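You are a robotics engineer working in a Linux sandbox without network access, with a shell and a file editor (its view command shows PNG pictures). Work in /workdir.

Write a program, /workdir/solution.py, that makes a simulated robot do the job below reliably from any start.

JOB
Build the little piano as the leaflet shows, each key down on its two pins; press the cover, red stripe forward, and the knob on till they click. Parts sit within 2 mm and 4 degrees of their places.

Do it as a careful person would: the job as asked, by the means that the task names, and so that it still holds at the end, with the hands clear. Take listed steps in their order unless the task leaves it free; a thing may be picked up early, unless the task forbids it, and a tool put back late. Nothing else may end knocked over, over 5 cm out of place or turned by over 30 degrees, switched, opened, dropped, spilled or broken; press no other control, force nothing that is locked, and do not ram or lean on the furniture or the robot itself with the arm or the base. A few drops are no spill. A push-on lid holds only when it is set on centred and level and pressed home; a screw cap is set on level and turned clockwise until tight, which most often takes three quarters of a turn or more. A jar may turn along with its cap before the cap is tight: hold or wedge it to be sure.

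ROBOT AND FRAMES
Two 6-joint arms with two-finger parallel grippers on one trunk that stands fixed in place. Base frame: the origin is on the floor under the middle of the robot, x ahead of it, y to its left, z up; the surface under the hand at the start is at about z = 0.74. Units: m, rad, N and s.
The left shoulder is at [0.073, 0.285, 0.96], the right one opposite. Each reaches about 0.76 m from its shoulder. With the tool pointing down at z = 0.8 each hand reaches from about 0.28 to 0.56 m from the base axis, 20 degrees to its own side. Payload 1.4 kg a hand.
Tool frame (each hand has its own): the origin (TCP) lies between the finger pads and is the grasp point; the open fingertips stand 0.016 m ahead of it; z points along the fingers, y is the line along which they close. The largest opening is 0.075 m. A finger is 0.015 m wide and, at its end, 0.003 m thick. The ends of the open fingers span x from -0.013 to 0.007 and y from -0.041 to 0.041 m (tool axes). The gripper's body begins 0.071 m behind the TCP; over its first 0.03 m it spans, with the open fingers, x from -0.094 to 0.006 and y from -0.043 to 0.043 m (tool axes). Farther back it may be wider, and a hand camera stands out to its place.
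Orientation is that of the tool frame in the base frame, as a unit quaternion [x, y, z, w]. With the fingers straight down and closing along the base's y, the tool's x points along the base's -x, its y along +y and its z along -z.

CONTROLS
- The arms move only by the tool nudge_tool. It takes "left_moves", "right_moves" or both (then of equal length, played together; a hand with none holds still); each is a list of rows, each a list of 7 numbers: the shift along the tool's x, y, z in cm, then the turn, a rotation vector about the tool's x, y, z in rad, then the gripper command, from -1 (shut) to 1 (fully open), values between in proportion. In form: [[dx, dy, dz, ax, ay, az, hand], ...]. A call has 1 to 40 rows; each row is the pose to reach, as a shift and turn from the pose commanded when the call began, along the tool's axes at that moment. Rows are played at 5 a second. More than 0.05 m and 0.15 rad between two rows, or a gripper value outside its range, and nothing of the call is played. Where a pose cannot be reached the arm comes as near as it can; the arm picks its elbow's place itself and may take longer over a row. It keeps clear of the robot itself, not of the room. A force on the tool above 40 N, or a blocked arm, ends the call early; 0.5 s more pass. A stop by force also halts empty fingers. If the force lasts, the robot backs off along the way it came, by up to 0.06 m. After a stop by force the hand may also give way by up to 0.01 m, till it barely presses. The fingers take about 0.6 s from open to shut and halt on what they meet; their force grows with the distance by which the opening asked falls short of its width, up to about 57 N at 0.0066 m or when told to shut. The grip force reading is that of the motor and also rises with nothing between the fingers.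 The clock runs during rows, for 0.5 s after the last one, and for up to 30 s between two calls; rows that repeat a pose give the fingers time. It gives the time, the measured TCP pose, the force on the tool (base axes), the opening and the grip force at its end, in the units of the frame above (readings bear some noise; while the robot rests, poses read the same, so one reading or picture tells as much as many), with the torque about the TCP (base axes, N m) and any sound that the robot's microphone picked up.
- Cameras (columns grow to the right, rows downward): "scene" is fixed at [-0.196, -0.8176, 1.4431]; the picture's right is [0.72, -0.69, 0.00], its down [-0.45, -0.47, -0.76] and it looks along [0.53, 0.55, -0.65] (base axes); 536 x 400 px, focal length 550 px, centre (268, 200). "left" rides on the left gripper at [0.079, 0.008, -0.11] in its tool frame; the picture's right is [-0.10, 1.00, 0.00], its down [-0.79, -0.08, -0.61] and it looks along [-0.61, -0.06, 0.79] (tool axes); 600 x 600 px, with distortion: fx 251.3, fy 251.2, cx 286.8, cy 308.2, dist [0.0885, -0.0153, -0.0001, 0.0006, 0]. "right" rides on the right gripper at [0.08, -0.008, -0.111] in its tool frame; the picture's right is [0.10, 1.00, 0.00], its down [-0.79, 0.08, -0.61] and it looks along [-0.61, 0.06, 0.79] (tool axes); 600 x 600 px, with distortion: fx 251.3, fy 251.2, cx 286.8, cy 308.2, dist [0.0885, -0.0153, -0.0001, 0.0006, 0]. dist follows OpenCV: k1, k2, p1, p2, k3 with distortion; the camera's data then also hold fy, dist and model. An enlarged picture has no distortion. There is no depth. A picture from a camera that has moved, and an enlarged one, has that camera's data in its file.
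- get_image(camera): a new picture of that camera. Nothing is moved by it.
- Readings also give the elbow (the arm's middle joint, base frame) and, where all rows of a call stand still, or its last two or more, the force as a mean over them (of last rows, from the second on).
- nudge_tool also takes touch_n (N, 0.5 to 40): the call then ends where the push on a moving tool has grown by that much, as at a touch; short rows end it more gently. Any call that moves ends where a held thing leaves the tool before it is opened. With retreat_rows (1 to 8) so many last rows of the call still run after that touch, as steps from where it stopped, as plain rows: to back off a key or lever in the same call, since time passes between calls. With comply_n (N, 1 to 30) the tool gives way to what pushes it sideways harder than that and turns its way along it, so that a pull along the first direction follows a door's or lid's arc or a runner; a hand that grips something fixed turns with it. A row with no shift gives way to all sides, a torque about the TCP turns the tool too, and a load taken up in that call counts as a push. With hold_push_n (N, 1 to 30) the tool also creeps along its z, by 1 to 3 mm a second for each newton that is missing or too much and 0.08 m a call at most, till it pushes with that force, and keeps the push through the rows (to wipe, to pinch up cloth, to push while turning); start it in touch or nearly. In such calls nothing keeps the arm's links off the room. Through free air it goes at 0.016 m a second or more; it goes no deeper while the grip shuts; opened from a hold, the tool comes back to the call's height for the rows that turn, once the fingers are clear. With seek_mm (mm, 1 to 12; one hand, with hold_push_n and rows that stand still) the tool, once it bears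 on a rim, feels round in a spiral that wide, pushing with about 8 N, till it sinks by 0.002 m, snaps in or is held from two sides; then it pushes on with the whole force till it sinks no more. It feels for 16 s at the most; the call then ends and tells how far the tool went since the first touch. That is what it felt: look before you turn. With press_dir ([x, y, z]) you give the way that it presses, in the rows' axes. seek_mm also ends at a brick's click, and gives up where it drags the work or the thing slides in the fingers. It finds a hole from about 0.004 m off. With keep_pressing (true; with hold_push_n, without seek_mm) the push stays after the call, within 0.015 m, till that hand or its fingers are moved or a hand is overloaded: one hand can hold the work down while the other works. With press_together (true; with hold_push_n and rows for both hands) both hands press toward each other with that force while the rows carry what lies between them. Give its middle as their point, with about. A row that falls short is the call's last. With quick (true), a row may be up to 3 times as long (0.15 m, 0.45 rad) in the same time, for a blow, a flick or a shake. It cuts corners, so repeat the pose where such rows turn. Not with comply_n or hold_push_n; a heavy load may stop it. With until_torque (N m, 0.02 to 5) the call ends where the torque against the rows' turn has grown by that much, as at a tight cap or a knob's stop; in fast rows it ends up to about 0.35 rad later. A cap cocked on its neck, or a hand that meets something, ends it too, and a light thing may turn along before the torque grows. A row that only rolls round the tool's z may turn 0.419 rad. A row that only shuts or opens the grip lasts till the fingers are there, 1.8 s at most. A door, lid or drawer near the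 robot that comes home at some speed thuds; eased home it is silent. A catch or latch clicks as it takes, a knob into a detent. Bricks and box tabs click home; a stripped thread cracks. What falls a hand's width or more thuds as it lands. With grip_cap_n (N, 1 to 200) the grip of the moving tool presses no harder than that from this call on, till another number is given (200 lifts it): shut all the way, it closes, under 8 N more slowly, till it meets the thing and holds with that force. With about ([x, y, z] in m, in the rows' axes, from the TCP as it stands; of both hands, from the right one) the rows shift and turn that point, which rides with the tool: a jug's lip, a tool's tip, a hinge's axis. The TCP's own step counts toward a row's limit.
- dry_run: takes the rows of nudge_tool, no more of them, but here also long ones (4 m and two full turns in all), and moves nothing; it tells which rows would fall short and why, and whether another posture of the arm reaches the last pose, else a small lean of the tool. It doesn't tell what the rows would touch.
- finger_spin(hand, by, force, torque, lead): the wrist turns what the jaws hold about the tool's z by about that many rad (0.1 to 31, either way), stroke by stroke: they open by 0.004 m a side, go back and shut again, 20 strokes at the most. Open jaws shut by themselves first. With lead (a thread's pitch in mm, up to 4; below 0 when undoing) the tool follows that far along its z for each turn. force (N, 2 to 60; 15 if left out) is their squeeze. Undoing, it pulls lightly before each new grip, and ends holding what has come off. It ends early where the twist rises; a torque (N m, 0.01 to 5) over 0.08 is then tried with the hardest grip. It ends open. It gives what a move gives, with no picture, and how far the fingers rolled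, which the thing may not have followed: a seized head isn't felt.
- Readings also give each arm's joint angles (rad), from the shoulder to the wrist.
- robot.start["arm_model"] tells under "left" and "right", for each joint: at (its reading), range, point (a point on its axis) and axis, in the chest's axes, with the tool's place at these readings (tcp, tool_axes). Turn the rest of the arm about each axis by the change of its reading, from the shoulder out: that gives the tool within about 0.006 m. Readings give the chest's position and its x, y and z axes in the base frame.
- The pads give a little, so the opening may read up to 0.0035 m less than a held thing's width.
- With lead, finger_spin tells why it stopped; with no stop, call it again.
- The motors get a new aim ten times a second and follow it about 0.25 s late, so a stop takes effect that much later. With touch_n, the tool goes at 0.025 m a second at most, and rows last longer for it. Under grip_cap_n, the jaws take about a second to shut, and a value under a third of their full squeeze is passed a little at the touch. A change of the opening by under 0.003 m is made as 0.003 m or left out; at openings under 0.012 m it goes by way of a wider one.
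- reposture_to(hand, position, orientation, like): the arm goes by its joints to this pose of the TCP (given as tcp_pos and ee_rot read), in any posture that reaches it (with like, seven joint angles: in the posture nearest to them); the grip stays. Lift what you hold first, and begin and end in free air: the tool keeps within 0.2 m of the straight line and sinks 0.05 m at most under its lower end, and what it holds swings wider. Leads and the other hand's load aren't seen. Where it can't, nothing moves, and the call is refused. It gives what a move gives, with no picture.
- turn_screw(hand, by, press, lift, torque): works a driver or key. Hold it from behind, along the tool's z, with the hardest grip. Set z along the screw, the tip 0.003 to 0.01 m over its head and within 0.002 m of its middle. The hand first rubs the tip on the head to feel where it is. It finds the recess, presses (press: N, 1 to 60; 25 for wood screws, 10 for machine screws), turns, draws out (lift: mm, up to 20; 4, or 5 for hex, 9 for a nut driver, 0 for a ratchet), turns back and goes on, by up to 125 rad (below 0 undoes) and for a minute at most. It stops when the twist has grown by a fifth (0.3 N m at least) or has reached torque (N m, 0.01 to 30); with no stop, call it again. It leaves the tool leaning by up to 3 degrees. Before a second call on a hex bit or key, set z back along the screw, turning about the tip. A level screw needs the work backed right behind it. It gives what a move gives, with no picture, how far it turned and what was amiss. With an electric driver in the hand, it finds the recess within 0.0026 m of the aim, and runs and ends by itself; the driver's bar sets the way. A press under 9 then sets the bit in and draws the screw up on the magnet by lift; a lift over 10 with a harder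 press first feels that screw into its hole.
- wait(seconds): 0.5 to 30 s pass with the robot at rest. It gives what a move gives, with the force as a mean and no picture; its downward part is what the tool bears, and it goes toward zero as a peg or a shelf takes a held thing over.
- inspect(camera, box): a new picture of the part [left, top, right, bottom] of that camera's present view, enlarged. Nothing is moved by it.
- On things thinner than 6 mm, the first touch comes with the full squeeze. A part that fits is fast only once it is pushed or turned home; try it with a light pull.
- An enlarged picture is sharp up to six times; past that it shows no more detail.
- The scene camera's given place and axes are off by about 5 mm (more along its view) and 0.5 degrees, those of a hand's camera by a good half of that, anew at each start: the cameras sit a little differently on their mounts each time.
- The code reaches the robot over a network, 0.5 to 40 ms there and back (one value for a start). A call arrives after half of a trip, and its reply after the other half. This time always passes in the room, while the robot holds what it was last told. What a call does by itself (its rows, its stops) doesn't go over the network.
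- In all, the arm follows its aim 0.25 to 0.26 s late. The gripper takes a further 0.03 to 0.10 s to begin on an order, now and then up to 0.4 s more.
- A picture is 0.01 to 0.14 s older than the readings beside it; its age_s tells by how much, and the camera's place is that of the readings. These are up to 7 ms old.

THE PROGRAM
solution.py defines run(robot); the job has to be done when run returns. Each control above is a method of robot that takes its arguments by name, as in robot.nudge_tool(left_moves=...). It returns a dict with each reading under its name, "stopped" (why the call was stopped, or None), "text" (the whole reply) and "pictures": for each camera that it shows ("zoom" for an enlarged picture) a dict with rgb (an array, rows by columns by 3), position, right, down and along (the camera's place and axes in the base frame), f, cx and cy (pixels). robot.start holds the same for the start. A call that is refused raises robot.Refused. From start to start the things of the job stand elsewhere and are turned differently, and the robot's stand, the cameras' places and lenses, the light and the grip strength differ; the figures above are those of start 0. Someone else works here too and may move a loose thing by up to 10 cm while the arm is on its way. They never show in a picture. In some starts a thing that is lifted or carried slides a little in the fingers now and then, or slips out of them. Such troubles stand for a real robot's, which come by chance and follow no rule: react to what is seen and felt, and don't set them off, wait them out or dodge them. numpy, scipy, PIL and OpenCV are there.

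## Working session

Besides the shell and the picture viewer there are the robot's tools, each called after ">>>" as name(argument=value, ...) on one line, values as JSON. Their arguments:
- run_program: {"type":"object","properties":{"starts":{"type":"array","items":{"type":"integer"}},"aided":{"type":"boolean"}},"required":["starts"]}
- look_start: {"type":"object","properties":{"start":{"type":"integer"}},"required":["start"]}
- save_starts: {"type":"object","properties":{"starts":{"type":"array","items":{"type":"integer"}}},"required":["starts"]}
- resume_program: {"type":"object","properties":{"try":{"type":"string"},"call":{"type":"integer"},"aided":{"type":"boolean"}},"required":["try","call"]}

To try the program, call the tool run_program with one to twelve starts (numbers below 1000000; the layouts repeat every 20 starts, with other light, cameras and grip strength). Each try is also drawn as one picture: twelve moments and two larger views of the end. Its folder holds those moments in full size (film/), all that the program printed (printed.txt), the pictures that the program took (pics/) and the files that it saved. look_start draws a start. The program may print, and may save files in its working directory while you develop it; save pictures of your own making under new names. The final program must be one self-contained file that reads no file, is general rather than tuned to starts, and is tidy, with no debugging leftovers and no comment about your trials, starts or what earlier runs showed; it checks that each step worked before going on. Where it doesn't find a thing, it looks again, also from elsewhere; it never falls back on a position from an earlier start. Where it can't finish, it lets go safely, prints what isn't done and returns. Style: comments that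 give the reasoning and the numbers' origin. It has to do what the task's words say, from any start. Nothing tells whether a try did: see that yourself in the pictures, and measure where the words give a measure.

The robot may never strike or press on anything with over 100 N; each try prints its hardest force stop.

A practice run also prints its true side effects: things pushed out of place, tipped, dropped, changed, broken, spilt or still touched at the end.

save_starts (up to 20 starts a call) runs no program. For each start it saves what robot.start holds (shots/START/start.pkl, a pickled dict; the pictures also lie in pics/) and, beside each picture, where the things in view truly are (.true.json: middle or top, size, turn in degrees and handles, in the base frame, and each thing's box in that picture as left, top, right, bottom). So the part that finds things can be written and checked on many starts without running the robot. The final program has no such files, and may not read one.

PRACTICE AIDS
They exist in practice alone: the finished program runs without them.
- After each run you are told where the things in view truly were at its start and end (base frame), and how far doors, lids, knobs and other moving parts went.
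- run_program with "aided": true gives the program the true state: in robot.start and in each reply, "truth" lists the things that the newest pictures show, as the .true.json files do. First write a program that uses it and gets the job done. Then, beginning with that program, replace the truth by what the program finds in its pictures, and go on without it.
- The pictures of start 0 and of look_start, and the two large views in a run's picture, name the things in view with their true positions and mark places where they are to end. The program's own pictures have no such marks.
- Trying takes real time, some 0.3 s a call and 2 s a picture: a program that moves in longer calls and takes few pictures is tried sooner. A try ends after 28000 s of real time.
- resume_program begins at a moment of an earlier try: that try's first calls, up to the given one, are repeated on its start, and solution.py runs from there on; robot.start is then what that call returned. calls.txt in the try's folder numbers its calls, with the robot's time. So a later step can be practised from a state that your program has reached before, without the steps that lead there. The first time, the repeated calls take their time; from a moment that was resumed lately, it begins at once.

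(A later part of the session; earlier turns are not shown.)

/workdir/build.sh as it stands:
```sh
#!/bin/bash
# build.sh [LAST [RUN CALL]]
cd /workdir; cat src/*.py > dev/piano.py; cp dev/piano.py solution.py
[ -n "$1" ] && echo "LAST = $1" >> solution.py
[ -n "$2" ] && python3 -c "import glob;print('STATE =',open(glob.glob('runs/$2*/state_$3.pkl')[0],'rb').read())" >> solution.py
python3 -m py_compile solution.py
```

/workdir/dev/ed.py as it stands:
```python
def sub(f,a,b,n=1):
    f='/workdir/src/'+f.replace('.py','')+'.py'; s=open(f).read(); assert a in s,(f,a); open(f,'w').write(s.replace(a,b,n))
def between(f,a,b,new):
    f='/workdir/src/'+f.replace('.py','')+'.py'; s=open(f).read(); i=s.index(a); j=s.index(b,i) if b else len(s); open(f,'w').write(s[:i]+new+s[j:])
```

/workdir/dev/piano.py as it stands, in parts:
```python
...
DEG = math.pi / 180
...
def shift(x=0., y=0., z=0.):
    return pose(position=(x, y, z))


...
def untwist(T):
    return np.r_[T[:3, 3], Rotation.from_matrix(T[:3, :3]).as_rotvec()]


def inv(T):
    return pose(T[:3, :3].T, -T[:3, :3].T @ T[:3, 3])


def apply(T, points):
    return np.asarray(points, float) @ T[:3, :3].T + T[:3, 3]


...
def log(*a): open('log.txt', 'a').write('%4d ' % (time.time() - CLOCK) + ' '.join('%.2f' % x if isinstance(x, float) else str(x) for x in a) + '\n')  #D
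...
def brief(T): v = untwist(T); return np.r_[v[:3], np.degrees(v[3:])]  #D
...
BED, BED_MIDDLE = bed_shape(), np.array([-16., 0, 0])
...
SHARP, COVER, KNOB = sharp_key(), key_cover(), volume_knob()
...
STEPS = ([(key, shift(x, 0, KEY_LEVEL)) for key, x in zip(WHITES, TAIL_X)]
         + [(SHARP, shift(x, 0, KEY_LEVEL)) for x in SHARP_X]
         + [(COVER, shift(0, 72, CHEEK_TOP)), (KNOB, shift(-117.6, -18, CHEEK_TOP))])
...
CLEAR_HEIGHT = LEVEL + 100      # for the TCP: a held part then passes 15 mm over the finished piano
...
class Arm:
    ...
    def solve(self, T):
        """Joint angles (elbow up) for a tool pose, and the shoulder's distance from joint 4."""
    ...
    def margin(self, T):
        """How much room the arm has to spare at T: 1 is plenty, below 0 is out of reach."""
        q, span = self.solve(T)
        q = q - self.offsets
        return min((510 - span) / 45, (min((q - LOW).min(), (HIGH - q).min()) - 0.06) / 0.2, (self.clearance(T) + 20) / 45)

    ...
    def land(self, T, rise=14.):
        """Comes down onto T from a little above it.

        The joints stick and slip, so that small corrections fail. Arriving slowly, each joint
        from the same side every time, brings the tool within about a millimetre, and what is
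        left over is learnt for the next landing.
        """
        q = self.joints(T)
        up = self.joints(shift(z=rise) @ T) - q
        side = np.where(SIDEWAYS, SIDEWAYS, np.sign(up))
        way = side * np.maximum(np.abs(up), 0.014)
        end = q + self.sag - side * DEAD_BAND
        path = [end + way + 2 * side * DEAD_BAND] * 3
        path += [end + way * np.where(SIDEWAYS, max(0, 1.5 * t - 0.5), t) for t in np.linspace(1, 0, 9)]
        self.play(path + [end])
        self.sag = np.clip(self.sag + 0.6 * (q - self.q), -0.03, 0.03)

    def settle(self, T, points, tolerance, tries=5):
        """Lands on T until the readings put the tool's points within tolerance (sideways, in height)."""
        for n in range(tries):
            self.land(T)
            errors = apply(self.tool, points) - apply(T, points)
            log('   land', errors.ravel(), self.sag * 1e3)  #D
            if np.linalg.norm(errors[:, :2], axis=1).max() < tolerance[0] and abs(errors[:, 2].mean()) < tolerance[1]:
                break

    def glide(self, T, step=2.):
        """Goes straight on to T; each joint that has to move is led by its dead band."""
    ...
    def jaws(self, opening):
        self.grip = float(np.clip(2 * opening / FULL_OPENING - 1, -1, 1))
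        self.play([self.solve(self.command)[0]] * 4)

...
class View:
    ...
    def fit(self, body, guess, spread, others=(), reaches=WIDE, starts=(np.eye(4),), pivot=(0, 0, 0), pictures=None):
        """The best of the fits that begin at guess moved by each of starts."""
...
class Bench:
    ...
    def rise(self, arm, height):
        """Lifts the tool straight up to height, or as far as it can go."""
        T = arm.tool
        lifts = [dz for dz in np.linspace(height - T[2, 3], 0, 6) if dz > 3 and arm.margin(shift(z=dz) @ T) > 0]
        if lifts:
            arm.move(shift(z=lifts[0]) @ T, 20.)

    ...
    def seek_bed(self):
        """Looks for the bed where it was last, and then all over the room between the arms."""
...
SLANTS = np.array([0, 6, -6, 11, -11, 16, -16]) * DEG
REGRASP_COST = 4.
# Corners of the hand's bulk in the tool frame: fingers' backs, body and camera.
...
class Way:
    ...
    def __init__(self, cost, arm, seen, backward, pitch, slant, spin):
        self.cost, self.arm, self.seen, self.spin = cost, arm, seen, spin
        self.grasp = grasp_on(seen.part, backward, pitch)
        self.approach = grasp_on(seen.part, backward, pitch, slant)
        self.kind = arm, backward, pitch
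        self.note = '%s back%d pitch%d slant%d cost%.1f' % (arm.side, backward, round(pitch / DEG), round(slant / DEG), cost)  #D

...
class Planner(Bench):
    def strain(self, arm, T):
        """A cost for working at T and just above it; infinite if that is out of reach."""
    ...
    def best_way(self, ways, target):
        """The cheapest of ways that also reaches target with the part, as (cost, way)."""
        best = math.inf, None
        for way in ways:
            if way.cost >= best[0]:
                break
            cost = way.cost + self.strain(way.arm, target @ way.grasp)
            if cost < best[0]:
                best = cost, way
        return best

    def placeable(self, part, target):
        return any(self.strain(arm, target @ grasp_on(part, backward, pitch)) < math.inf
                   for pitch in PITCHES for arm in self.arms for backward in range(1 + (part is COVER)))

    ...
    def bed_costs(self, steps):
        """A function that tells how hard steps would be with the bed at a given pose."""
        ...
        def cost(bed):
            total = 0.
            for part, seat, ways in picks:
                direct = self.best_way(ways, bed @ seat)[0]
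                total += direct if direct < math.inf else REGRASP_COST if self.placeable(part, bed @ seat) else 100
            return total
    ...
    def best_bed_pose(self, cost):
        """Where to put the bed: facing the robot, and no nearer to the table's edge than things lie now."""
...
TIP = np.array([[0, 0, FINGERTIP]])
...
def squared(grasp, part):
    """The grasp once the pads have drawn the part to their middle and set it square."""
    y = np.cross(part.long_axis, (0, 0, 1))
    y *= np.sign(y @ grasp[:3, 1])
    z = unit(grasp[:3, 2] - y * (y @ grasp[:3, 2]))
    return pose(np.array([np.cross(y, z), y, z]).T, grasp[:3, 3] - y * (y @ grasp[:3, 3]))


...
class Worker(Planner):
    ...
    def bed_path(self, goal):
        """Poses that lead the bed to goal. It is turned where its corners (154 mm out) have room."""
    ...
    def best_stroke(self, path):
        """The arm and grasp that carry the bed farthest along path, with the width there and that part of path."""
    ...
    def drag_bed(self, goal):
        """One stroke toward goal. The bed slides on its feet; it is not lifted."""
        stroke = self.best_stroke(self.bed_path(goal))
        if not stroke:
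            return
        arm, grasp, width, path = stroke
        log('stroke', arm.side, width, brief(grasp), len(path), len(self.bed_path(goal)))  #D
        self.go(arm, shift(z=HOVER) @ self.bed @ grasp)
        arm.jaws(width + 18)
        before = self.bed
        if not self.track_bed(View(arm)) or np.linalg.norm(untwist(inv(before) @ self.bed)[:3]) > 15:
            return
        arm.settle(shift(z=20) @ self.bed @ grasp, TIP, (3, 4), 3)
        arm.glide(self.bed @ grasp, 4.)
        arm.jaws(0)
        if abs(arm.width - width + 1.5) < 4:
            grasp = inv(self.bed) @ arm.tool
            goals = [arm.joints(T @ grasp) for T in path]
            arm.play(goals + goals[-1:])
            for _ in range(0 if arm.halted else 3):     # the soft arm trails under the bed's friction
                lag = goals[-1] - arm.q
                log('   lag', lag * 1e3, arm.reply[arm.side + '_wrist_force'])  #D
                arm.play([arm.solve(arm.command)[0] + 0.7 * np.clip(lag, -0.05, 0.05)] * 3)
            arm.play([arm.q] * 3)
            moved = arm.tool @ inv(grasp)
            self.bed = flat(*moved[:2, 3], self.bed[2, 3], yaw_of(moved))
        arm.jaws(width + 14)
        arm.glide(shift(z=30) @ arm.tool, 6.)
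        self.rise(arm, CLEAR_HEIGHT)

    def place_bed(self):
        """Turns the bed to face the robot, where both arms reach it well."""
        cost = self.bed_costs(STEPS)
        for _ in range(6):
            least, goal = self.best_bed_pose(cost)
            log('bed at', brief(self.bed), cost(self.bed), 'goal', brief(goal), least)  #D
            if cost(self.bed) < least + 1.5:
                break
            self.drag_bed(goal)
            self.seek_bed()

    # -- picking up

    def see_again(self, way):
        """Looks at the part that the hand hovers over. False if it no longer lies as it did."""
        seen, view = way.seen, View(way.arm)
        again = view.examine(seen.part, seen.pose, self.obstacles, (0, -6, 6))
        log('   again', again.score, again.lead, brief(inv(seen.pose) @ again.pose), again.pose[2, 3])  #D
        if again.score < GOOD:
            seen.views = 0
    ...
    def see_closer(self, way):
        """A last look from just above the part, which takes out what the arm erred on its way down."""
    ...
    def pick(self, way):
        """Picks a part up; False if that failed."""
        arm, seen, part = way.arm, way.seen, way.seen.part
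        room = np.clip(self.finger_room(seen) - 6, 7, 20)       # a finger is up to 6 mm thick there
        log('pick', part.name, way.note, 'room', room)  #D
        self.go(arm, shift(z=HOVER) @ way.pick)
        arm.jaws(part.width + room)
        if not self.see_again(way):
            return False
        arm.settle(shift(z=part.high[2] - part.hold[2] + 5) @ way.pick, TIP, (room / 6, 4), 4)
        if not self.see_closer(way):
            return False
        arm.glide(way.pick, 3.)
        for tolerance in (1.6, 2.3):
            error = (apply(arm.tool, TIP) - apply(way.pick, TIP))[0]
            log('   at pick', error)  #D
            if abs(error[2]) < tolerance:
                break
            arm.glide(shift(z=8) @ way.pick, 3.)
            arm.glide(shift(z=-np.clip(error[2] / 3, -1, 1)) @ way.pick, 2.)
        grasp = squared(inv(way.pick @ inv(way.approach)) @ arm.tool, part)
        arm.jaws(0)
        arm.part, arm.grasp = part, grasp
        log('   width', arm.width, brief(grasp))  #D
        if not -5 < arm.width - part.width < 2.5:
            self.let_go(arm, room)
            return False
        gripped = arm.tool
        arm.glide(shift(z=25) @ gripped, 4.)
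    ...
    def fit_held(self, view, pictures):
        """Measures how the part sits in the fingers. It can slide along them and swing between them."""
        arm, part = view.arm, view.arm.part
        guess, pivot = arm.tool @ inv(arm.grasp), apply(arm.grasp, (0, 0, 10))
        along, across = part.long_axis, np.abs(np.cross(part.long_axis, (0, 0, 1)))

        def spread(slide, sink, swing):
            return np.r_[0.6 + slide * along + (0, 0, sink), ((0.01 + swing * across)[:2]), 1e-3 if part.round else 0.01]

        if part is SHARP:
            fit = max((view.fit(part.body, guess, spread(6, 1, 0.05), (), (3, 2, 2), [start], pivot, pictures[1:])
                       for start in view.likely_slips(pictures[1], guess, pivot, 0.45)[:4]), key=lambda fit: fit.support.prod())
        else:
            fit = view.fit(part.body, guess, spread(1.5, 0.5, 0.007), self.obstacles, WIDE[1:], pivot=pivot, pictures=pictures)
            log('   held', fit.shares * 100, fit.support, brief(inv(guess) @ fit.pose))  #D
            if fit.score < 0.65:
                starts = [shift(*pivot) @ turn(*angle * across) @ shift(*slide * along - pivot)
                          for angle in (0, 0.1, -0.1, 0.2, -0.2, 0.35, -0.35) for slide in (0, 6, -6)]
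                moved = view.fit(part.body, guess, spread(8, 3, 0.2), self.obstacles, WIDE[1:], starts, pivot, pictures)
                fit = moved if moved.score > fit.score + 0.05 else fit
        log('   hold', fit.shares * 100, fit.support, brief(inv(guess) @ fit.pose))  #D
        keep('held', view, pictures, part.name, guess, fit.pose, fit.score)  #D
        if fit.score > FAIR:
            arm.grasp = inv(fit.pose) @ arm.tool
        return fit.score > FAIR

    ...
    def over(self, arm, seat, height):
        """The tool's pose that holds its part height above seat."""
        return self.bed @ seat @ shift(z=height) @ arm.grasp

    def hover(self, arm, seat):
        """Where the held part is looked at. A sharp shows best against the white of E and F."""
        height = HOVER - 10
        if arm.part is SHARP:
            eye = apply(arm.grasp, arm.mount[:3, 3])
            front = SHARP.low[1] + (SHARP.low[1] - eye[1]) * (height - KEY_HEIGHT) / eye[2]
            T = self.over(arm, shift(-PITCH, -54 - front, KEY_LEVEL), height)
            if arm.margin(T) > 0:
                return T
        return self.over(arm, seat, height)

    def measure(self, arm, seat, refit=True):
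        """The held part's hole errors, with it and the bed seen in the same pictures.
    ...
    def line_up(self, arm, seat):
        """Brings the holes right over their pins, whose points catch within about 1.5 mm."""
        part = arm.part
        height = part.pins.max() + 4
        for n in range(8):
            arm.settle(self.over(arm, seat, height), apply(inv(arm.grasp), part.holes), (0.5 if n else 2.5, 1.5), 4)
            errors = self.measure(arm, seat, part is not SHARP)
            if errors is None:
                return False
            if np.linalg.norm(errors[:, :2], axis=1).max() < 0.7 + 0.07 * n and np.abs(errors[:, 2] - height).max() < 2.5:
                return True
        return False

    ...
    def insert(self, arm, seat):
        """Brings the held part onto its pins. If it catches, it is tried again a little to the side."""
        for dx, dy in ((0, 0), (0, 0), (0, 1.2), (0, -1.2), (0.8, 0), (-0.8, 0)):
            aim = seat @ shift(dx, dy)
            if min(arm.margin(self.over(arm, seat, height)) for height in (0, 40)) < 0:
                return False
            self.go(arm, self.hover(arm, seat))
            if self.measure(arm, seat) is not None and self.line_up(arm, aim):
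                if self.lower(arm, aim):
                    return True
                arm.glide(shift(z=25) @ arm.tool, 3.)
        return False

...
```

>>> resume_program(try="031_start31", call=215)

```text
start 31: the program ran to its end; ended at 931 s after 207 calls; force stops 0; side effects: none; picture: runs/041_start31/film.png
truly, at the start (base frame, m): key bed middle [0.509, -0.026, 0.765], turned 164.0 degrees; c note key middle [0.425, 0.235, 0.752], turned 1.0 degrees; sharp key middle [0.512, -0.248, 0.758], turned -88.0 degrees; d note key middle [0.633, 0.241, 0.752], turned 3.0 degrees; sharp key middle [0.512, -0.294, 0.758], turned -91.0 degrees; e note key middle [0.373, 0.233, 0.752], turned 3.0 degrees; f note key middle [0.529, 0.238, 0.752], turned 4.0 degrees; sharp key middle [0.513, -0.34, 0.758], turned -90.0 degrees; g note key middle [0.477, 0.236, 0.752], turned 2.0 degrees; sharp key middle [0.512, -0.386, 0.758], turned -92.0 degrees; a note key middle [0.581, 0.239, 0.752], turned 1.0 degrees; sharp key middle [0.512, -0.432, 0.758], turned -89.0 degrees; b note key middle [0.365, -0.32, 0.752], turned 179.0 degrees; top c note key middle [0.417, -0.32, 0.752], turned -179.0 degrees; key cover middle [0.625, -0.34, 0.754], turned -90.0 degrees; volume knob middle [0.633, 0.363, 0.753], turned 146.0 degrees
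truly, at the end (base frame, m): key bed middle [0.439, -0.03, 0.765], turned -89.0 degrees; c note key middle [0.425, 0.235, 0.752], turned 1.0 degrees; sharp key middle [0.512, -0.248, 0.758], turned -88.0 degrees; d note key middle [0.633, 0.241, 0.752], turned 3.0 degrees; sharp key middle [0.512, -0.294, 0.758], turned -91.0 degrees; e note key middle [0.373, 0.234, 0.752], turned 3.0 degrees; f note key middle [0.529, 0.238, 0.752], turned 4.0 degrees; sharp key middle [0.513, -0.34, 0.758], turned -90.0 degrees; g note key middle [0.477, 0.237, 0.752], turned 2.0 degrees; sharp key middle [0.512, -0.386, 0.758], turned -92.0 degrees; a note key middle [0.581, 0.24, 0.752], turned 1.0 degrees; sharp key middle [0.512, -0.432, 0.758], turned -89.0 degrees; b note key middle [0.365, -0.32, 0.752], turned 179.0 degrees; top c note key middle [0.417, -0.32, 0.752], turned -179.0 degrees; key cover middle [0.625, -0.34, 0.754], turned -90.0 degrees; volume knob middle [0.633, 0.363, 0.753], turned 146.0 degrees
pose 436 -50 10 span 508 [-7.3 11.6  6.1 12.5  1.2 -7.9]
9 14 up [ 10.9 -77.1  66.2] mean [-1.1  2.8 13.1 -5.4  0.6 -3.5] sd [ 1.4  8.4 15.5  8.9  3.2  1.9  0.6  0.9  2.4]
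4 14 up [ 17.4 -90.1  72.7] mean [-1.7 11.2 -2.8  5.4 -0.7 -0.3] sd [ 1.6  9.3 19.4 11.7  1.4  2.4  0.6  0.9  1.8]
2 14 up [  24.3 -104.    79.8] mean [-3.7  0.1 16.2 -4.   0.3 -2.6] sd [ 1.2  9.8 20.4 11.4  2.   2.8  1.   1.3  1.9]
6 28 up [  55.4 -221.8  166.4] mean [-1.9 10.2 -4.7  5.2  0.6 -3.4] sd [ 1.   6.5 13.6  7.5  1.2  2.3  1.1  0.5  1.9]
18 14 up [ 16.  -87.2  71.2] mean [-1.9  6.6  0.2  4.8  0.1 -3.4] sd [0.9 3.7 9.1 7.5 1.2 1.6 0.8 0.7 1.4]
pose 436 -50 20 span 479 [-7.7  9.6 10.   9.4  2.6 -8.1]
9 14 up [ -9.3 -38.5  47.8] mean [-0.8  1.2 -2.8  5.3 -2.1 -2.3] sd [1.1 2.5 5.6 4.6 2.  2.2 0.6 0.5 1. ]
4 14 up [ -9.8 -37.8  47.6] mean [-0.1  3.6 -5.3  4.8 -2.2 -1.4] sd [ 1.4  6.4 11.   7.1  2.4  2.2  0.8  0.8  1.5]
2 14 up [ -9.8 -37.6  47.4] mean [-0.6  5.  -2.2  5.7 -3.1  0.3] sd [3.5 5.3 5.  4.1 1.7 3.6 1.3 1.4 1.8]
6 28 up [-16.4 -81.   97.4] mean [-1.5 -0.6  0.9  3.1 -0.9 -4.1] sd [1.6 4.4 9.3 6.2 1.8 2.7 0.5 1.2 0.9]
18 14 up [ -9.3 -38.5  47.8] mean [-1.9  4.4 -2.1  3.7 -1.1 -4.4] sd [0.9 3.  6.2 4.7 1.3 0.9 0.7 0.7 2.1]
pose 400 0 0 span 478 [-6.6  9.6 10.2 11.7  0.  -7.3]
9 14 up [-11.1 -35.5  46.6] mean [-1.8 -0.7  5.9 -4.5  1.4 -2.7] sd [1.1 4.4 3.6 2.5 2.  3.2 0.7 0.6 1.8]
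4 14 up [-10.6 -36.3  46.9] mean [-2.7 -2.1  9.4 -4.8  1.  -2.4] sd [1.  3.6 8.4 5.3 1.3 2.1 0.9 0.9 2.1]
2 14 up [-10.7 -36.2  46.8] mean [-1.2  1.3  5.  -2.   0.3 -0.2] sd [ 3.5  7.1 10.8  6.4  1.8  2.7  1.3  1.4  2. ]
6 28 up [-18.4 -77.6  96. ] mean [-1.5 -0.6  5.3 -3.4  1.1 -2.1] sd [1.5 6.4 9.8 4.2 1.5 2.2 1.1 0.9 1.5]
18 14 up [-10.9 -35.7  46.7] mean [-1.7  0.4  6.5 -5.1  0.3 -3.6] sd [1.2 1.9 5.7 4.  2.2 2.6 0.7 0.6 1.2]
pose 340 60 0 span 397 [-6.3  6.1 16.3  9.   0.  -7. ]
9 14 up [-21.1 -25.4  46.5] mean [-1.   3.4  1.7 -2.2 -0.  -1.4] sd [1.  3.5 6.  5.8 1.8 3.  0.4 0.6 0.6]
4 14 up [-21.7 -24.9  46.5] mean [-2.2  5.   0.3  0.1  1.2 -2.3] sd [2.4 5.3 6.5 3.9 1.4 3.4 0.9 0.7 0.6]
2 14 up [-21.7 -24.6  46.3] mean [-2.   4.7  1.   4.8 -0.9 -0.8] sd [2.  4.3 8.2 6.4 0.7 2.2 1.2 0.8 0.9]
6 28 up [-41.  -53.1  94.1] mean [-1.4  3.4  2.8 -3.1  1.1 -2.5] sd [1.1 2.6 4.6 4.2 0.7 2.6 0.5 0.6 0.4]
18 14 up [-21.5 -25.1  46.6] mean [-1.2  3.   2.8 -3.7 -0.6 -1.9] sd [1.  2.4 4.9 4.4 2.8 3.2 0.5 0.4 0.5]
```

```bash
cd /workdir/dev; python3 - <<'E'
from ed import *
sub('i_work','fit = moved if moved.score > fit.score + 0.05 else fit','fit = moved if moved.shares.sum() > fit.shares.sum() + 0.25 else fit      # chance gains less')
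sub('e_arm','for t in np.linspace(1, 0, 9)]','for t in np.linspace(1, 0, 13)]')
sub('e_arm','''        self.sag = np.clip(self.sag + 0.6 * (q - self.q), -0.03, 0.03)
''','''        if not self.halted:
            self.sag = np.clip(self.sag + 0.6 * (q - self.q), -0.03, 0.03)
''')
sub('e_arm','''            if np.linalg.norm(errors[:, :2], axis=1).max() < tolerance[0] and abs(errors[:, 2].mean()) < tolerance[1]:
                break
''','''            near = np.linalg.norm(errors[:, :2], axis=1).max() < tolerance[0] and abs(errors[:, 2].mean()) < tolerance[1]
            if near or self.halted:
                break
''')
sub('e_arm','for n in range(tries):','for _ in range(tries):')
sub('e_arm',"log('   land', errors.ravel(), self.sag * 1e3)","log('   land', errors.ravel(), self.sag * 1e3, round(self.solve(T)[1]))")
sub('h_plan','''            cost = way.cost + self.strain(way.arm, target @ way.grasp)
''','''            T = target @ way.grasp
            stretch = max(0., way.arm.solve(shift(z=20) @ T)[1] - 470)      # a nearly straight arm lands badly
            cost = way.cost + self.strain(way.arm, T) + (stretch / 17) ** 2
''')
sub('h_plan','REGRASP_COST = 4.','REGRASP_COST = 6.')
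sub('h_plan','total += direct if direct < math.inf else REGRASP_COST if self.placeable(part, bed @ seat) else 100','total += min(direct, REGRASP_COST) if direct < math.inf or self.placeable(part, bed @ seat) else 100')
sub('h_plan','''        self.kind = arm, backward, pitch
''','')
sub('h_plan','self.cost, self.arm, self.seen, self.spin = cost, arm, seen, spin','self.cost, self.arm, self.seen, self.slant, self.spin = cost, arm, seen, slant, spin')
between('i_work','        arm.settle(shift(z=part.high[2] - part.hold[2] + 5) @ way.pick','        grasp = squared(','''        above = shift(z=part.high[2] - part.hold[2] + 5)
        arm.settle(above @ way.pick, TIP, (room / 6, 4), 4)
        if not self.see_closer(way):
            return False
        for tolerance in (1.8, 2.3, math.inf):
            arm.glide(way.pick, 3.)
            log('   at pick', (apply(arm.tool, TIP) - apply(way.pick, TIP))[0])  #D
            if abs((apply(arm.tool, TIP) - apply(way.pick, TIP))[0, 2]) < tolerance:
                break
            arm.glide(above @ way.pick, 4.)
            arm.settle(above @ way.pick, TIP, (room / 6, 2), 3)
''')
sub('i_work','''        arm.jaws(0)
        arm.part, arm.grasp = part, grasp
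''','''        if way.slant:
            arm.jaws(part.width + 0.5)      # tips the part square to the pads before they press hard
        arm.jaws(0)
        arm.part, arm.grasp = part, grasp
''')
sub('i_work','''    def hover(self, arm, seat):''','''    def within_reach(self, arm, seat):
        """Whether the held part can be put in. Leaning by over 35 degrees, the hand would meet the piano."""
        poses = [self.over(arm, seat, height) for height in (0, 40)]
        return min(map(arm.margin, poses)) > 0 and -poses[0][2, 2] > math.cos(35 * DEG)

    def hover(self, arm, seat):''')
sub('i_work','''        for n in range(8):
            arm.settle(self.over(arm, seat, height), apply(inv(arm.grasp), part.holes), (0.5 if n else 2.5, 1.5), 4)
            errors = self.measure(arm, seat, part is not SHARP)
''','''        for n in range(8):
            if not self.within_reach(arm, seat):
                return False
            arm.settle(self.over(arm, seat, height), apply(inv(arm.grasp), part.holes), (0.5 if n else 2.5, 1.5), 4)
            errors = None if arm.halted else self.measure(arm, seat, part is not SHARP)
''')
sub('i_work','''            if min(arm.margin(self.over(arm, seat, height)) for height in (0, 40)) < 0:
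                return False
''','''            if arm.halted or not self.within_reach(arm, seat):
                return False
''')
sub('i_work','''        """One stroke toward goal. The bed slides on its feet; it is not lifted."""
        stroke = self.best_stroke(self.bed_path(goal))
        if not stroke:
            return
''','''        """One stroke toward goal; True if the hand went all the way. The bed slides on its feet."""
        whole = self.bed_path(goal)
        stroke = self.best_stroke(whole)
        if not stroke:
            return False
''')
sub('i_work',"len(path), len(self.bed_path(goal)))","len(path), len(whole))")
sub('i_work','''np.linalg.norm(untwist(inv(before) @ self.bed)[:3]) > 15:
            return
''','''np.linalg.norm(untwist(inv(before) @ self.bed)[:3]) > 15:
            return False
''')
sub('i_work','''        arm.glide(shift(z=30) @ arm.tool, 6.)
        self.rise(arm, CLEAR_HEIGHT)
''','''        arm.glide(shift(z=30) @ arm.tool, 6.)
        self.rise(arm, CLEAR_HEIGHT)
        return len(path) == len(whole)
''')
between('i_work','        cost = self.bed_costs(STEPS)','    # -- picking up','''        cost, beyond = self.bed_costs(STEPS), np.zeros(3)
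        for _ in range(6):
            least, goal = self.best_bed_pose(cost)
            log('bed at', brief(self.bed), cost(self.bed), 'goal', brief(goal), least, beyond)  #D
            if cost(self.bed) < least + 1.5:
                break
            complete = self.drag_bed(shift(*beyond) @ goal)
            self.seek_bed()
            if complete:        # the hand gives under the bed's friction, so the next stroke aims beyond
                beyond[:2] = np.clip(beyond + 0.8 * (apply(goal, BED_MIDDLE) - apply(self.bed, BED_MIDDLE)), -16, 16)[:2]

''')
E
cd ..; ./build.sh
```

```text
(no output)
```

>>> run_program(starts=[33,34,35,36,37,38,39,51])

```text
start 33: the program ran to its end; ended at 1261 s after 754 calls; force stops 0; side effects: none; picture: runs/042_start33/film.png
truly, at the start (base frame, m): key bed middle [0.314, -0.143, 0.765], turned -163.0 degrees; c note key middle [0.274, 0.145, 0.752], turned -1.0 degrees; sharp key middle [0.363, -0.356, 0.758], turned -88.0 degrees; d note key middle [0.482, 0.144, 0.752], turned 1.0 degrees; sharp key middle [0.363, -0.402, 0.758], turned -91.0 degrees; e note key middle [0.222, 0.145, 0.752], turned 1.0 degrees; f note key middle [0.378, 0.144, 0.752], turned 2.0 degrees; sharp key middle [0.363, -0.448, 0.758], turned -90.0 degrees; g note key middle [0.326, 0.145, 0.752], turned 0.0 degrees; sharp key middle [0.363, -0.494, 0.758], turned -92.0 degrees; a note key middle [0.43, 0.144, 0.752], turned -1.0 degrees; sharp key middle [0.363, -0.54, 0.758], turned -89.0 degrees; b note key middle [0.215, -0.428, 0.752], turned 179.0 degrees; top c note key middle [0.267, -0.428, 0.752], turned -179.0 degrees; key cover middle [0.475, -0.448, 0.754], turned -90.0 degrees; volume knob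 middle [0.352, 0.27, 0.753], turned -90.0 degrees
truly, at the end (base frame, m): key bed middle [0.326, -0.102, 0.765], turned -71.0 degrees; c note key middle [0.299, -0.042, 0.767], turned -71.0 degrees; sharp key middle [0.365, -0.159, 0.773], turned -71.0 degrees; d note key middle [0.307, -0.063, 0.767], turned -71.0 degrees; sharp key middle [0.325, -0.042, 0.773], turned -71.0 degrees; e note key middle [0.314, -0.086, 0.767], turned -71.0 degrees; f note key middle [0.322, -0.108, 0.767], turned -71.0 degrees; sharp key middle [0.356, -0.133, 0.773], turned -71.0 degrees; g note key middle [0.329, -0.13, 0.767], turned -71.0 degrees; sharp key middle [0.334, -0.069, 0.773], turned -71.0 degrees; a note key middle [0.338, -0.153, 0.767], turned -71.0 degrees; sharp key middle [0.348, -0.108, 0.773], turned -71.0 degrees; b note key middle [0.345, -0.175, 0.767], turned -71.0 degrees; top c note key middle [0.353, -0.197, 0.767], turned -71.0 degrees; key cover middle [0.399, -0.093, 0.788], turned -71.0 degrees; volume knob middle [0.276, -0.012, 0.788], turned -66.0 degrees
built

start 34: the program ran to its end; ended at 1268 s after 841 calls; force stops 0; side effects: none; picture: runs/042_start34/film.png
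truly, at the start (base frame, m): key bed middle [0.31, 0.018, 0.765], turned -169.0 degrees; c note key middle [0.27, 0.288, 0.752], turned -1.0 degrees; sharp key middle [0.362, -0.198, 0.758], turned -88.0 degrees; d note key middle [0.478, 0.288, 0.752], turned 1.0 degrees; sharp key middle [0.362, -0.244, 0.758], turned -91.0 degrees; e note key middle [0.218, 0.288, 0.752], turned 1.0 degrees; f note key middle [0.374, 0.288, 0.752], turned 2.0 degrees; sharp key middle [0.363, -0.29, 0.758], turned -90.0 degrees; g note key middle [0.322, 0.288, 0.752], turned 0.0 degrees; sharp key middle [0.362, -0.336, 0.758], turned -92.0 degrees; a note key middle [0.426, 0.288, 0.752], turned -1.0 degrees; sharp key middle [0.338, -0.383, 0.758], turned 83.0 degrees; b note key middle [0.215, -0.27, 0.752], turned 179.0 degrees; top c note key middle [0.267, -0.27, 0.752], turned -179.0 degrees; key cover middle [0.475, -0.29, 0.754], turned -90.0 degrees; volume knob middle [0.348, 0.413, 0.753], turned -90.0 degrees
truly, at the end (base frame, m): key bed middle [0.313, 0.018, 0.765], turned -91.0 degrees; c note key middle [0.308, 0.084, 0.767], turned -91.0 degrees; sharp key middle [0.333, 0.074, 0.773], turned -91.0 degrees; d note key middle [0.307, 0.061, 0.767], turned -91.0 degrees; sharp key middle [0.331, 0.005, 0.773], turned -91.0 degrees; e note key middle [0.307, 0.037, 0.767], turned -91.0 degrees; f note key middle [0.307, 0.013, 0.767], turned -91.0 degrees; sharp key middle [0.331, 0.046, 0.773], turned -91.0 degrees; g note key middle [0.306, -0.01, 0.767], turned -91.0 degrees; sharp key middle [0.33, -0.022, 0.773], turned -91.0 degrees; a note key middle [0.305, -0.033, 0.767], turned -91.0 degrees; sharp key middle [0.33, -0.049, 0.773], turned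 -91.0 degrees; b note key middle [0.305, -0.057, 0.767], turned -91.0 degrees; top c note key middle [0.305, -0.08, 0.767], turned -91.0 degrees; key cover middle [0.384, 0.001, 0.788], turned -91.0 degrees; volume knob middle [0.296, 0.12, 0.788], turned -114.0 degrees
built

start 35: the program ran to its end; ended at 1034 s after 630 calls; force stops 0; side effects: none; picture: runs/042_start35/film.png
truly, at the start (base frame, m): key bed middle [0.446, -0.057, 0.765], turned -89.0 degrees; c note key middle [0.37, 0.238, 0.752], turned -1.0 degrees; sharp key middle [0.465, -0.264, 0.758], turned -86.0 degrees; d note key middle [0.578, 0.238, 0.752], turned 1.0 degrees; sharp key middle [0.466, -0.31, 0.758], turned -89.0 degrees; e note key middle [0.318, 0.238, 0.752], turned 1.0 degrees; f note key middle [0.474, 0.238, 0.752], turned 2.0 degrees; sharp key middle [0.468, -0.356, 0.758], turned -88.0 degrees; g note key middle [0.422, 0.238, 0.752], turned 0.0 degrees; sharp key middle [0.469, -0.402, 0.758], turned -90.0 degrees; a note key middle [0.526, 0.238, 0.752], turned -1.0 degrees; sharp key middle [0.47, -0.448, 0.758], turned -87.0 degrees; b note key middle [0.32, -0.34, 0.752], turned -179.0 degrees; top c note key middle [0.372, -0.338, 0.752], turned -177.0 degrees; key cover middle [0.58, -0.352, 0.754], turned -88.0 degrees; volume knob middle [0.448, 0.363, 0.753], turned -90.0 degrees
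truly, at the end (base frame, m): key bed middle [0.391, -0.018, 0.765], turned -88.0 degrees; c note key middle [0.382, 0.048, 0.767], turned -88.0 degrees; sharp key middle [0.41, -0.057, 0.773], turned -88.0 degrees; d note key middle [0.383, 0.024, 0.767], turned -88.0 degrees; sharp key middle [0.412, -0.084, 0.773], turned -88.0 degrees; e note key middle [0.384, 0.0, 0.767], turned -88.0 degrees; f note key middle [0.384, -0.023, 0.767], turned -88.0 degrees; sharp key middle [0.408, 0.011, 0.773], turned -88.0 degrees; g note key middle [0.386, -0.046, 0.767], turned -88.0 degrees; sharp key middle [0.409, -0.031, 0.773], turned -88.0 degrees; a note key middle [0.386, -0.069, 0.767], turned -88.0 degrees; sharp key middle [0.407, 0.039, 0.773], turned -88.0 degrees; b note key middle [0.387, -0.093, 0.767], turned -88.0 degrees; top c note key middle [0.388, -0.117, 0.767], turned -88.0 degrees; key cover middle [0.463, -0.031, 0.788], turned -88.0 degrees; volume knob middle [0.368, 0.082, 0.788], turned -99.0 degrees
built

start 36: the program ran to its end; ended at 1171 s after 738 calls; force stops 0; side effects: none; picture: runs/042_start36/film.png
truly, at the start (base frame, m): key bed middle [0.439, -0.143, 0.765], turned 178.0 degrees; c note key middle [0.37, 0.138, 0.752], turned -1.0 degrees; d note key middle [0.578, 0.138, 0.752], turned 1.0 degrees; sharp key middle [0.462, -0.39, 0.758], turned -89.0 degrees; e note key middle [0.318, 0.138, 0.752], turned 1.0 degrees; f note key middle [0.474, 0.138, 0.752], turned 2.0 degrees; sharp key middle [0.464, -0.435, 0.758], turned -88.0 degrees; g note key middle [0.422, 0.138, 0.752], turned 0.0 degrees; sharp key middle [0.465, -0.481, 0.758], turned -90.0 degrees; a note key middle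 [0.526, 0.138, 0.752], turned -1.0 degrees; sharp key middle [0.359, -0.527, 0.758], turned -81.0 degrees; b note key middle [0.315, -0.421, 0.752], turned -179.0 degrees; top c note key middle [0.367, -0.419, 0.752], turned -177.0 degrees; key cover middle [0.576, -0.431, 0.754], turned -88.0 degrees; volume knob middle [0.529, 0.27, 0.753], turned 59.0 degrees; beige key tray middle [0.449, -0.436, 0.746], turned -88.0 degrees
truly, at the end (base frame, m): key bed middle [0.379, -0.107, 0.765], turned -88.0 degrees; c note key middle [0.37, -0.042, 0.767], turned -87.0 degrees; sharp key middle [0.396, -0.078, 0.773], turned -88.0 degrees; d note key middle [0.371, -0.065, 0.767], turned -88.0 degrees; sharp key middle [0.4, -0.173, 0.773], turned -88.0 degrees; e note key middle [0.372, -0.088, 0.767], turned -88.0 degrees; f note key middle [0.373, -0.112, 0.767], turned -88.0 degrees; sharp key middle [0.398, -0.119, 0.773], turned -88.0 degrees; g note key middle [0.374, -0.135, 0.767], turned -88.0 degrees; sharp key middle [0.395, -0.05, 0.773], turned -88.0 degrees; a note key middle [0.374, -0.159, 0.767], turned -88.0 degrees; sharp key middle [0.398, -0.146, 0.773], turned -88.0 degrees; b note key middle [0.376, -0.182, 0.767], turned -88.0 degrees; top c note key middle [0.377, -0.206, 0.767], turned -88.0 degrees; key cover middle [0.451, -0.12, 0.788], turned -88.0 degrees; volume knob middle [0.356, -0.007, 0.788], turned 65.0 degrees
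built

start 37: the program ran to its end; ended at 420 s after 275 calls; force stops 0; side effects: none; picture: runs/042_start37/film.png
truly, at the start (base frame, m): key bed middle [0.362, -0.031, 0.765], turned 84.0 degrees; c note key middle [0.363, 0.244, 0.752], turned -4.0 degrees; sharp key middle [0.462, -0.248, 0.758], turned -88.0 degrees; d note key middle [0.571, 0.232, 0.752], turned -2.0 degrees; sharp key middle [0.462, -0.294, 0.758], turned -91.0 degrees; e note key middle [0.311, 0.247, 0.752], turned -2.0 degrees; f note key middle [0.467, 0.238, 0.752], turned -1.0 degrees; sharp key middle [0.463, -0.34, 0.758], turned -90.0 degrees; g note key middle [0.417, 0.23, 0.752], turned 170.0 degrees; sharp key middle [0.462, -0.386, 0.758], turned -92.0 degrees; a note key middle [0.519, 0.235, 0.752], turned -4.0 degrees; sharp key middle [0.462, -0.432, 0.758], turned -89.0 degrees; b note key middle [0.315, -0.32, 0.752], turned 179.0 degrees; top c note key middle [0.367, -0.32, 0.752], turned -179.0 degrees; key cover middle [0.575, -0.34, 0.754], turned -90.0 degrees; volume knob middle [0.448, 0.364, 0.753], turned -93.0 degrees
truly, at the end (base frame, m): key bed middle [0.367, -0.025, 0.765], turned -88.0 degrees; c note key middle [0.373, 0.088, 0.78], turned -88.0 degrees; sharp key middle [0.462, -0.248, 0.758], turned -88.0 degrees; d note key middle [0.573, 0.236, 0.752], turned -2.0 degrees; sharp key middle [0.462, -0.294, 0.758], turned -91.0 degrees; e note key middle [0.314, 0.251, 0.752], turned -2.0 degrees; f note key middle [0.47, 0.243, 0.752], turned -1.0 degrees; sharp key middle [0.463, -0.34, 0.758], turned -90.0 degrees; g note key middle [0.42, 0.234, 0.752], turned 170.0 degrees; sharp key middle [0.462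, -0.386, 0.758], turned -92.0 degrees; a note key middle [0.521, 0.24, 0.752], turned -4.0 degrees; sharp key middle [0.462, -0.432, 0.758], turned -89.0 degrees; b note key middle [0.315, -0.32, 0.752], turned 179.0 degrees; top c note key middle [0.367, -0.32, 0.752], turned -179.0 degrees; key cover middle [0.575, -0.34, 0.754], turned -90.0 degrees; volume knob middle [0.451, 0.369, 0.753], turned -93.0 degrees
the C is not to be found 0

start 38: the program ran to its end; ended at 798 s after 654 calls; force stops 0; side effects: none; picture: runs/042_start38/film.png
truly, at the start (base frame, m): key bed middle [0.374, 0.025, 0.765], turned -1.0 degrees; c note key middle [0.264, 0.35, 0.752], turned -3.0 degrees; sharp key middle [0.362, -0.148, 0.758], turned -88.0 degrees; d note key middle [0.471, 0.341, 0.752], turned -1.0 degrees; sharp key middle [0.362, -0.194, 0.758], turned -91.0 degrees; e note key middle [0.212, 0.352, 0.752], turned -1.0 degrees; f note key middle [0.368, 0.345, 0.752], turned 0.0 degrees; sharp key middle [0.363, -0.24, 0.758], turned -90.0 degrees; g note key middle [0.316, 0.347, 0.752], turned -2.0 degrees; sharp key middle [0.362, -0.286, 0.758], turned -92.0 degrees; a note key middle [0.42, 0.343, 0.752], turned -3.0 degrees; sharp key middle [0.362, -0.332, 0.758], turned -89.0 degrees; b note key middle [0.215, -0.22, 0.752], turned 179.0 degrees; top c note key middle [0.267, -0.22, 0.752], turned -179.0 degrees; key cover middle [0.475, -0.24, 0.754], turned -90.0 degrees; volume knob middle [0.452, 0.471, 0.753], turned 95.0 degrees
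truly, at the end (base frame, m): key bed middle [0.294, 0.041, 0.765], turned -88.0 degrees; c note key middle [0.286, 0.107, 0.767], turned -88.0 degrees; sharp key middle [0.353, -0.166, 0.758], turned -87.0 degrees; d note key middle [0.287, 0.084, 0.767], turned -89.0 degrees; sharp key middle [0.355, -0.213, 0.758], turned -90.0 degrees; e note key middle [0.288, 0.061, 0.767], turned -88.0 degrees; f note key middle [0.288, 0.037, 0.767], turned -89.0 degrees; sharp key middle [0.356, -0.258, 0.758], turned -89.0 degrees; g note key middle [0.289, 0.013, 0.767], turned -88.0 degrees; sharp key middle [0.357, -0.304, 0.758], turned -91.0 degrees; a note key middle [0.289, -0.01, 0.767], turned -88.0 degrees; sharp key middle [0.358, -0.351, 0.758], turned -88.0 degrees; b note key middle [0.208, -0.241, 0.752], turned -180.0 degrees; top c note key middle [0.26, -0.24, 0.752], turned -178.0 degrees; key cover middle [0.468, -0.256, 0.754], turned -88.0 degrees; volume knob middle [0.452, 0.471, 0.753], turned 95.0 degrees
the B would not go in 6

start 39: the program ran to its end; ended at 1085 s after 726 calls; force stops 0; side effects: none; picture: runs/042_start39/film.png
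truly, at the start (base frame, m): key bed middle [0.34, -0.064, 0.765], turned -177.0 degrees; c note key middle [0.27, 0.188, 0.752], turned -1.0 degrees; sharp key middle [0.367, -0.308, 0.758], turned -90.0 degrees; d note key middle [0.478, 0.188, 0.752], turned 1.0 degrees; sharp key middle [0.366, -0.354, 0.758], turned -93.0 degrees; e note key middle [0.218, 0.188, 0.752], turned 1.0 degrees; f note key middle [0.374, 0.188, 0.752], turned 2.0 degrees; sharp key middle [0.364, -0.4, 0.758], turned -92.0 degrees; g note key middle [0.322, 0.188, 0.752], turned 0.0 degrees; sharp key middle [0.363, -0.446, 0.758], turned -94.0 degrees; a note key middle [0.426, 0.188, 0.752], turned -1.0 degrees; sharp key middle [0.361, -0.492, 0.758], turned -91.0 degrees; b note key middle [0.218, -0.375, 0.752], turned 177.0 degrees; top c note key middle [0.27, -0.377, 0.752], turned 179.0 degrees; key cover middle [0.477, -0.404, 0.754], turned -92.0 degrees; volume knob middle [0.358, 0.317, 0.753], turned -19.0 degrees
truly, at the end (base frame, m): key bed middle [0.3, -0.045, 0.765], turned -92.0 degrees; c note key middle [0.297, 0.022, 0.767], turned -92.0 degrees; sharp key middle [0.319, -0.058, 0.773], turned -93.0 degrees; d note key middle [0.296, -0.002, 0.767], turned -93.0 degrees; sharp key middle [0.317, -0.085, 0.773], turned -93.0 degrees; e note key middle [0.295, -0.025, 0.767], turned -93.0 degrees; f note key middle [0.294, -0.049, 0.767], turned -92.0 degrees; sharp key middle [0.316, -0.112, 0.773], turned -92.0 degrees; g note key middle [0.293, -0.072, 0.767], turned -92.0 degrees; sharp key middle [0.321, 0.011, 0.773], turned -92.0 degrees; a note key middle [0.292, -0.095, 0.767], turned -92.0 degrees; sharp key middle [0.32, -0.017, 0.773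], turned -92.0 degrees; b note key middle [0.291, -0.119, 0.767], turned -93.0 degrees; top c note key middle [0.29, -0.143, 0.767], turned -93.0 degrees; key cover middle [0.371, -0.064, 0.788], turned -92.0 degrees; volume knob middle [0.286, 0.057, 0.788], turned -28.0 degrees
built

start 51: the program ran to its end; ended at 1103 s after 681 calls; force stops 0; side effects: none; picture: runs/042_start51/film.png
truly, at the start (base frame, m): key bed middle [0.509, -0.026, 0.765], turned 164.0 degrees; c note key middle [0.425, 0.235, 0.752], turned 1.0 degrees; sharp key middle [0.512, -0.248, 0.758], turned -88.0 degrees; d note key middle [0.633, 0.241, 0.752], turned 3.0 degrees; sharp key middle [0.512, -0.294, 0.758], turned -91.0 degrees; e note key middle [0.373, 0.233, 0.752], turned 3.0 degrees; f note key middle [0.529, 0.238, 0.752], turned 4.0 degrees; sharp key middle [0.513, -0.34, 0.758], turned -90.0 degrees; g note key middle [0.477, 0.236, 0.752], turned 2.0 degrees; sharp key middle [0.512, -0.386, 0.758], turned -92.0 degrees; a note key middle [0.581, 0.239, 0.752], turned 1.0 degrees; sharp key middle [0.512, -0.432, 0.758], turned -89.0 degrees; b note key middle [0.365, -0.32, 0.752], turned 179.0 degrees; top c note key middle [0.417, -0.32, 0.752], turned -179.0 degrees; key cover middle [0.625, -0.34, 0.754], turned -90.0 degrees; volume knob middle [0.633, 0.363, 0.753], turned 146.0 degrees
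truly, at the end (base frame, m): key bed middle [0.421, -0.001, 0.765], turned -89.0 degrees; c note key middle [0.413, 0.066, 0.767], turned -89.0 degrees; sharp key middle [0.44, -0.04, 0.773], turned -88.0 degrees; d note key middle [0.414, 0.042, 0.767], turned -89.0 degrees; sharp key middle [0.439, 0.028, 0.773], turned -89.0 degrees; e note key middle [0.414, 0.018, 0.767], turned -89.0 degrees; f note key middle [0.415, -0.005, 0.767], turned -89.0 degrees; sharp key middle [0.441, -0.067, 0.773], turned -89.0 degrees; g note key middle [0.416, -0.028, 0.767], turned -89.0 degrees; sharp key middle [0.438, 0.056, 0.773], turned -89.0 degrees; a note key middle [0.416, -0.052, 0.767], turned -89.0 degrees; sharp key middle [0.439, -0.013, 0.773], turned -89.0 degrees; b note key middle [0.416, -0.075, 0.767], turned -89.0 degrees; top c note key middle [0.417, -0.099, 0.767], turned -88.0 degrees; key cover middle [0.493, -0.015, 0.788], turned -89.0 degrees; volume knob middle [0.4, 0.1, 0.788], turned 140.0 degrees
built
```

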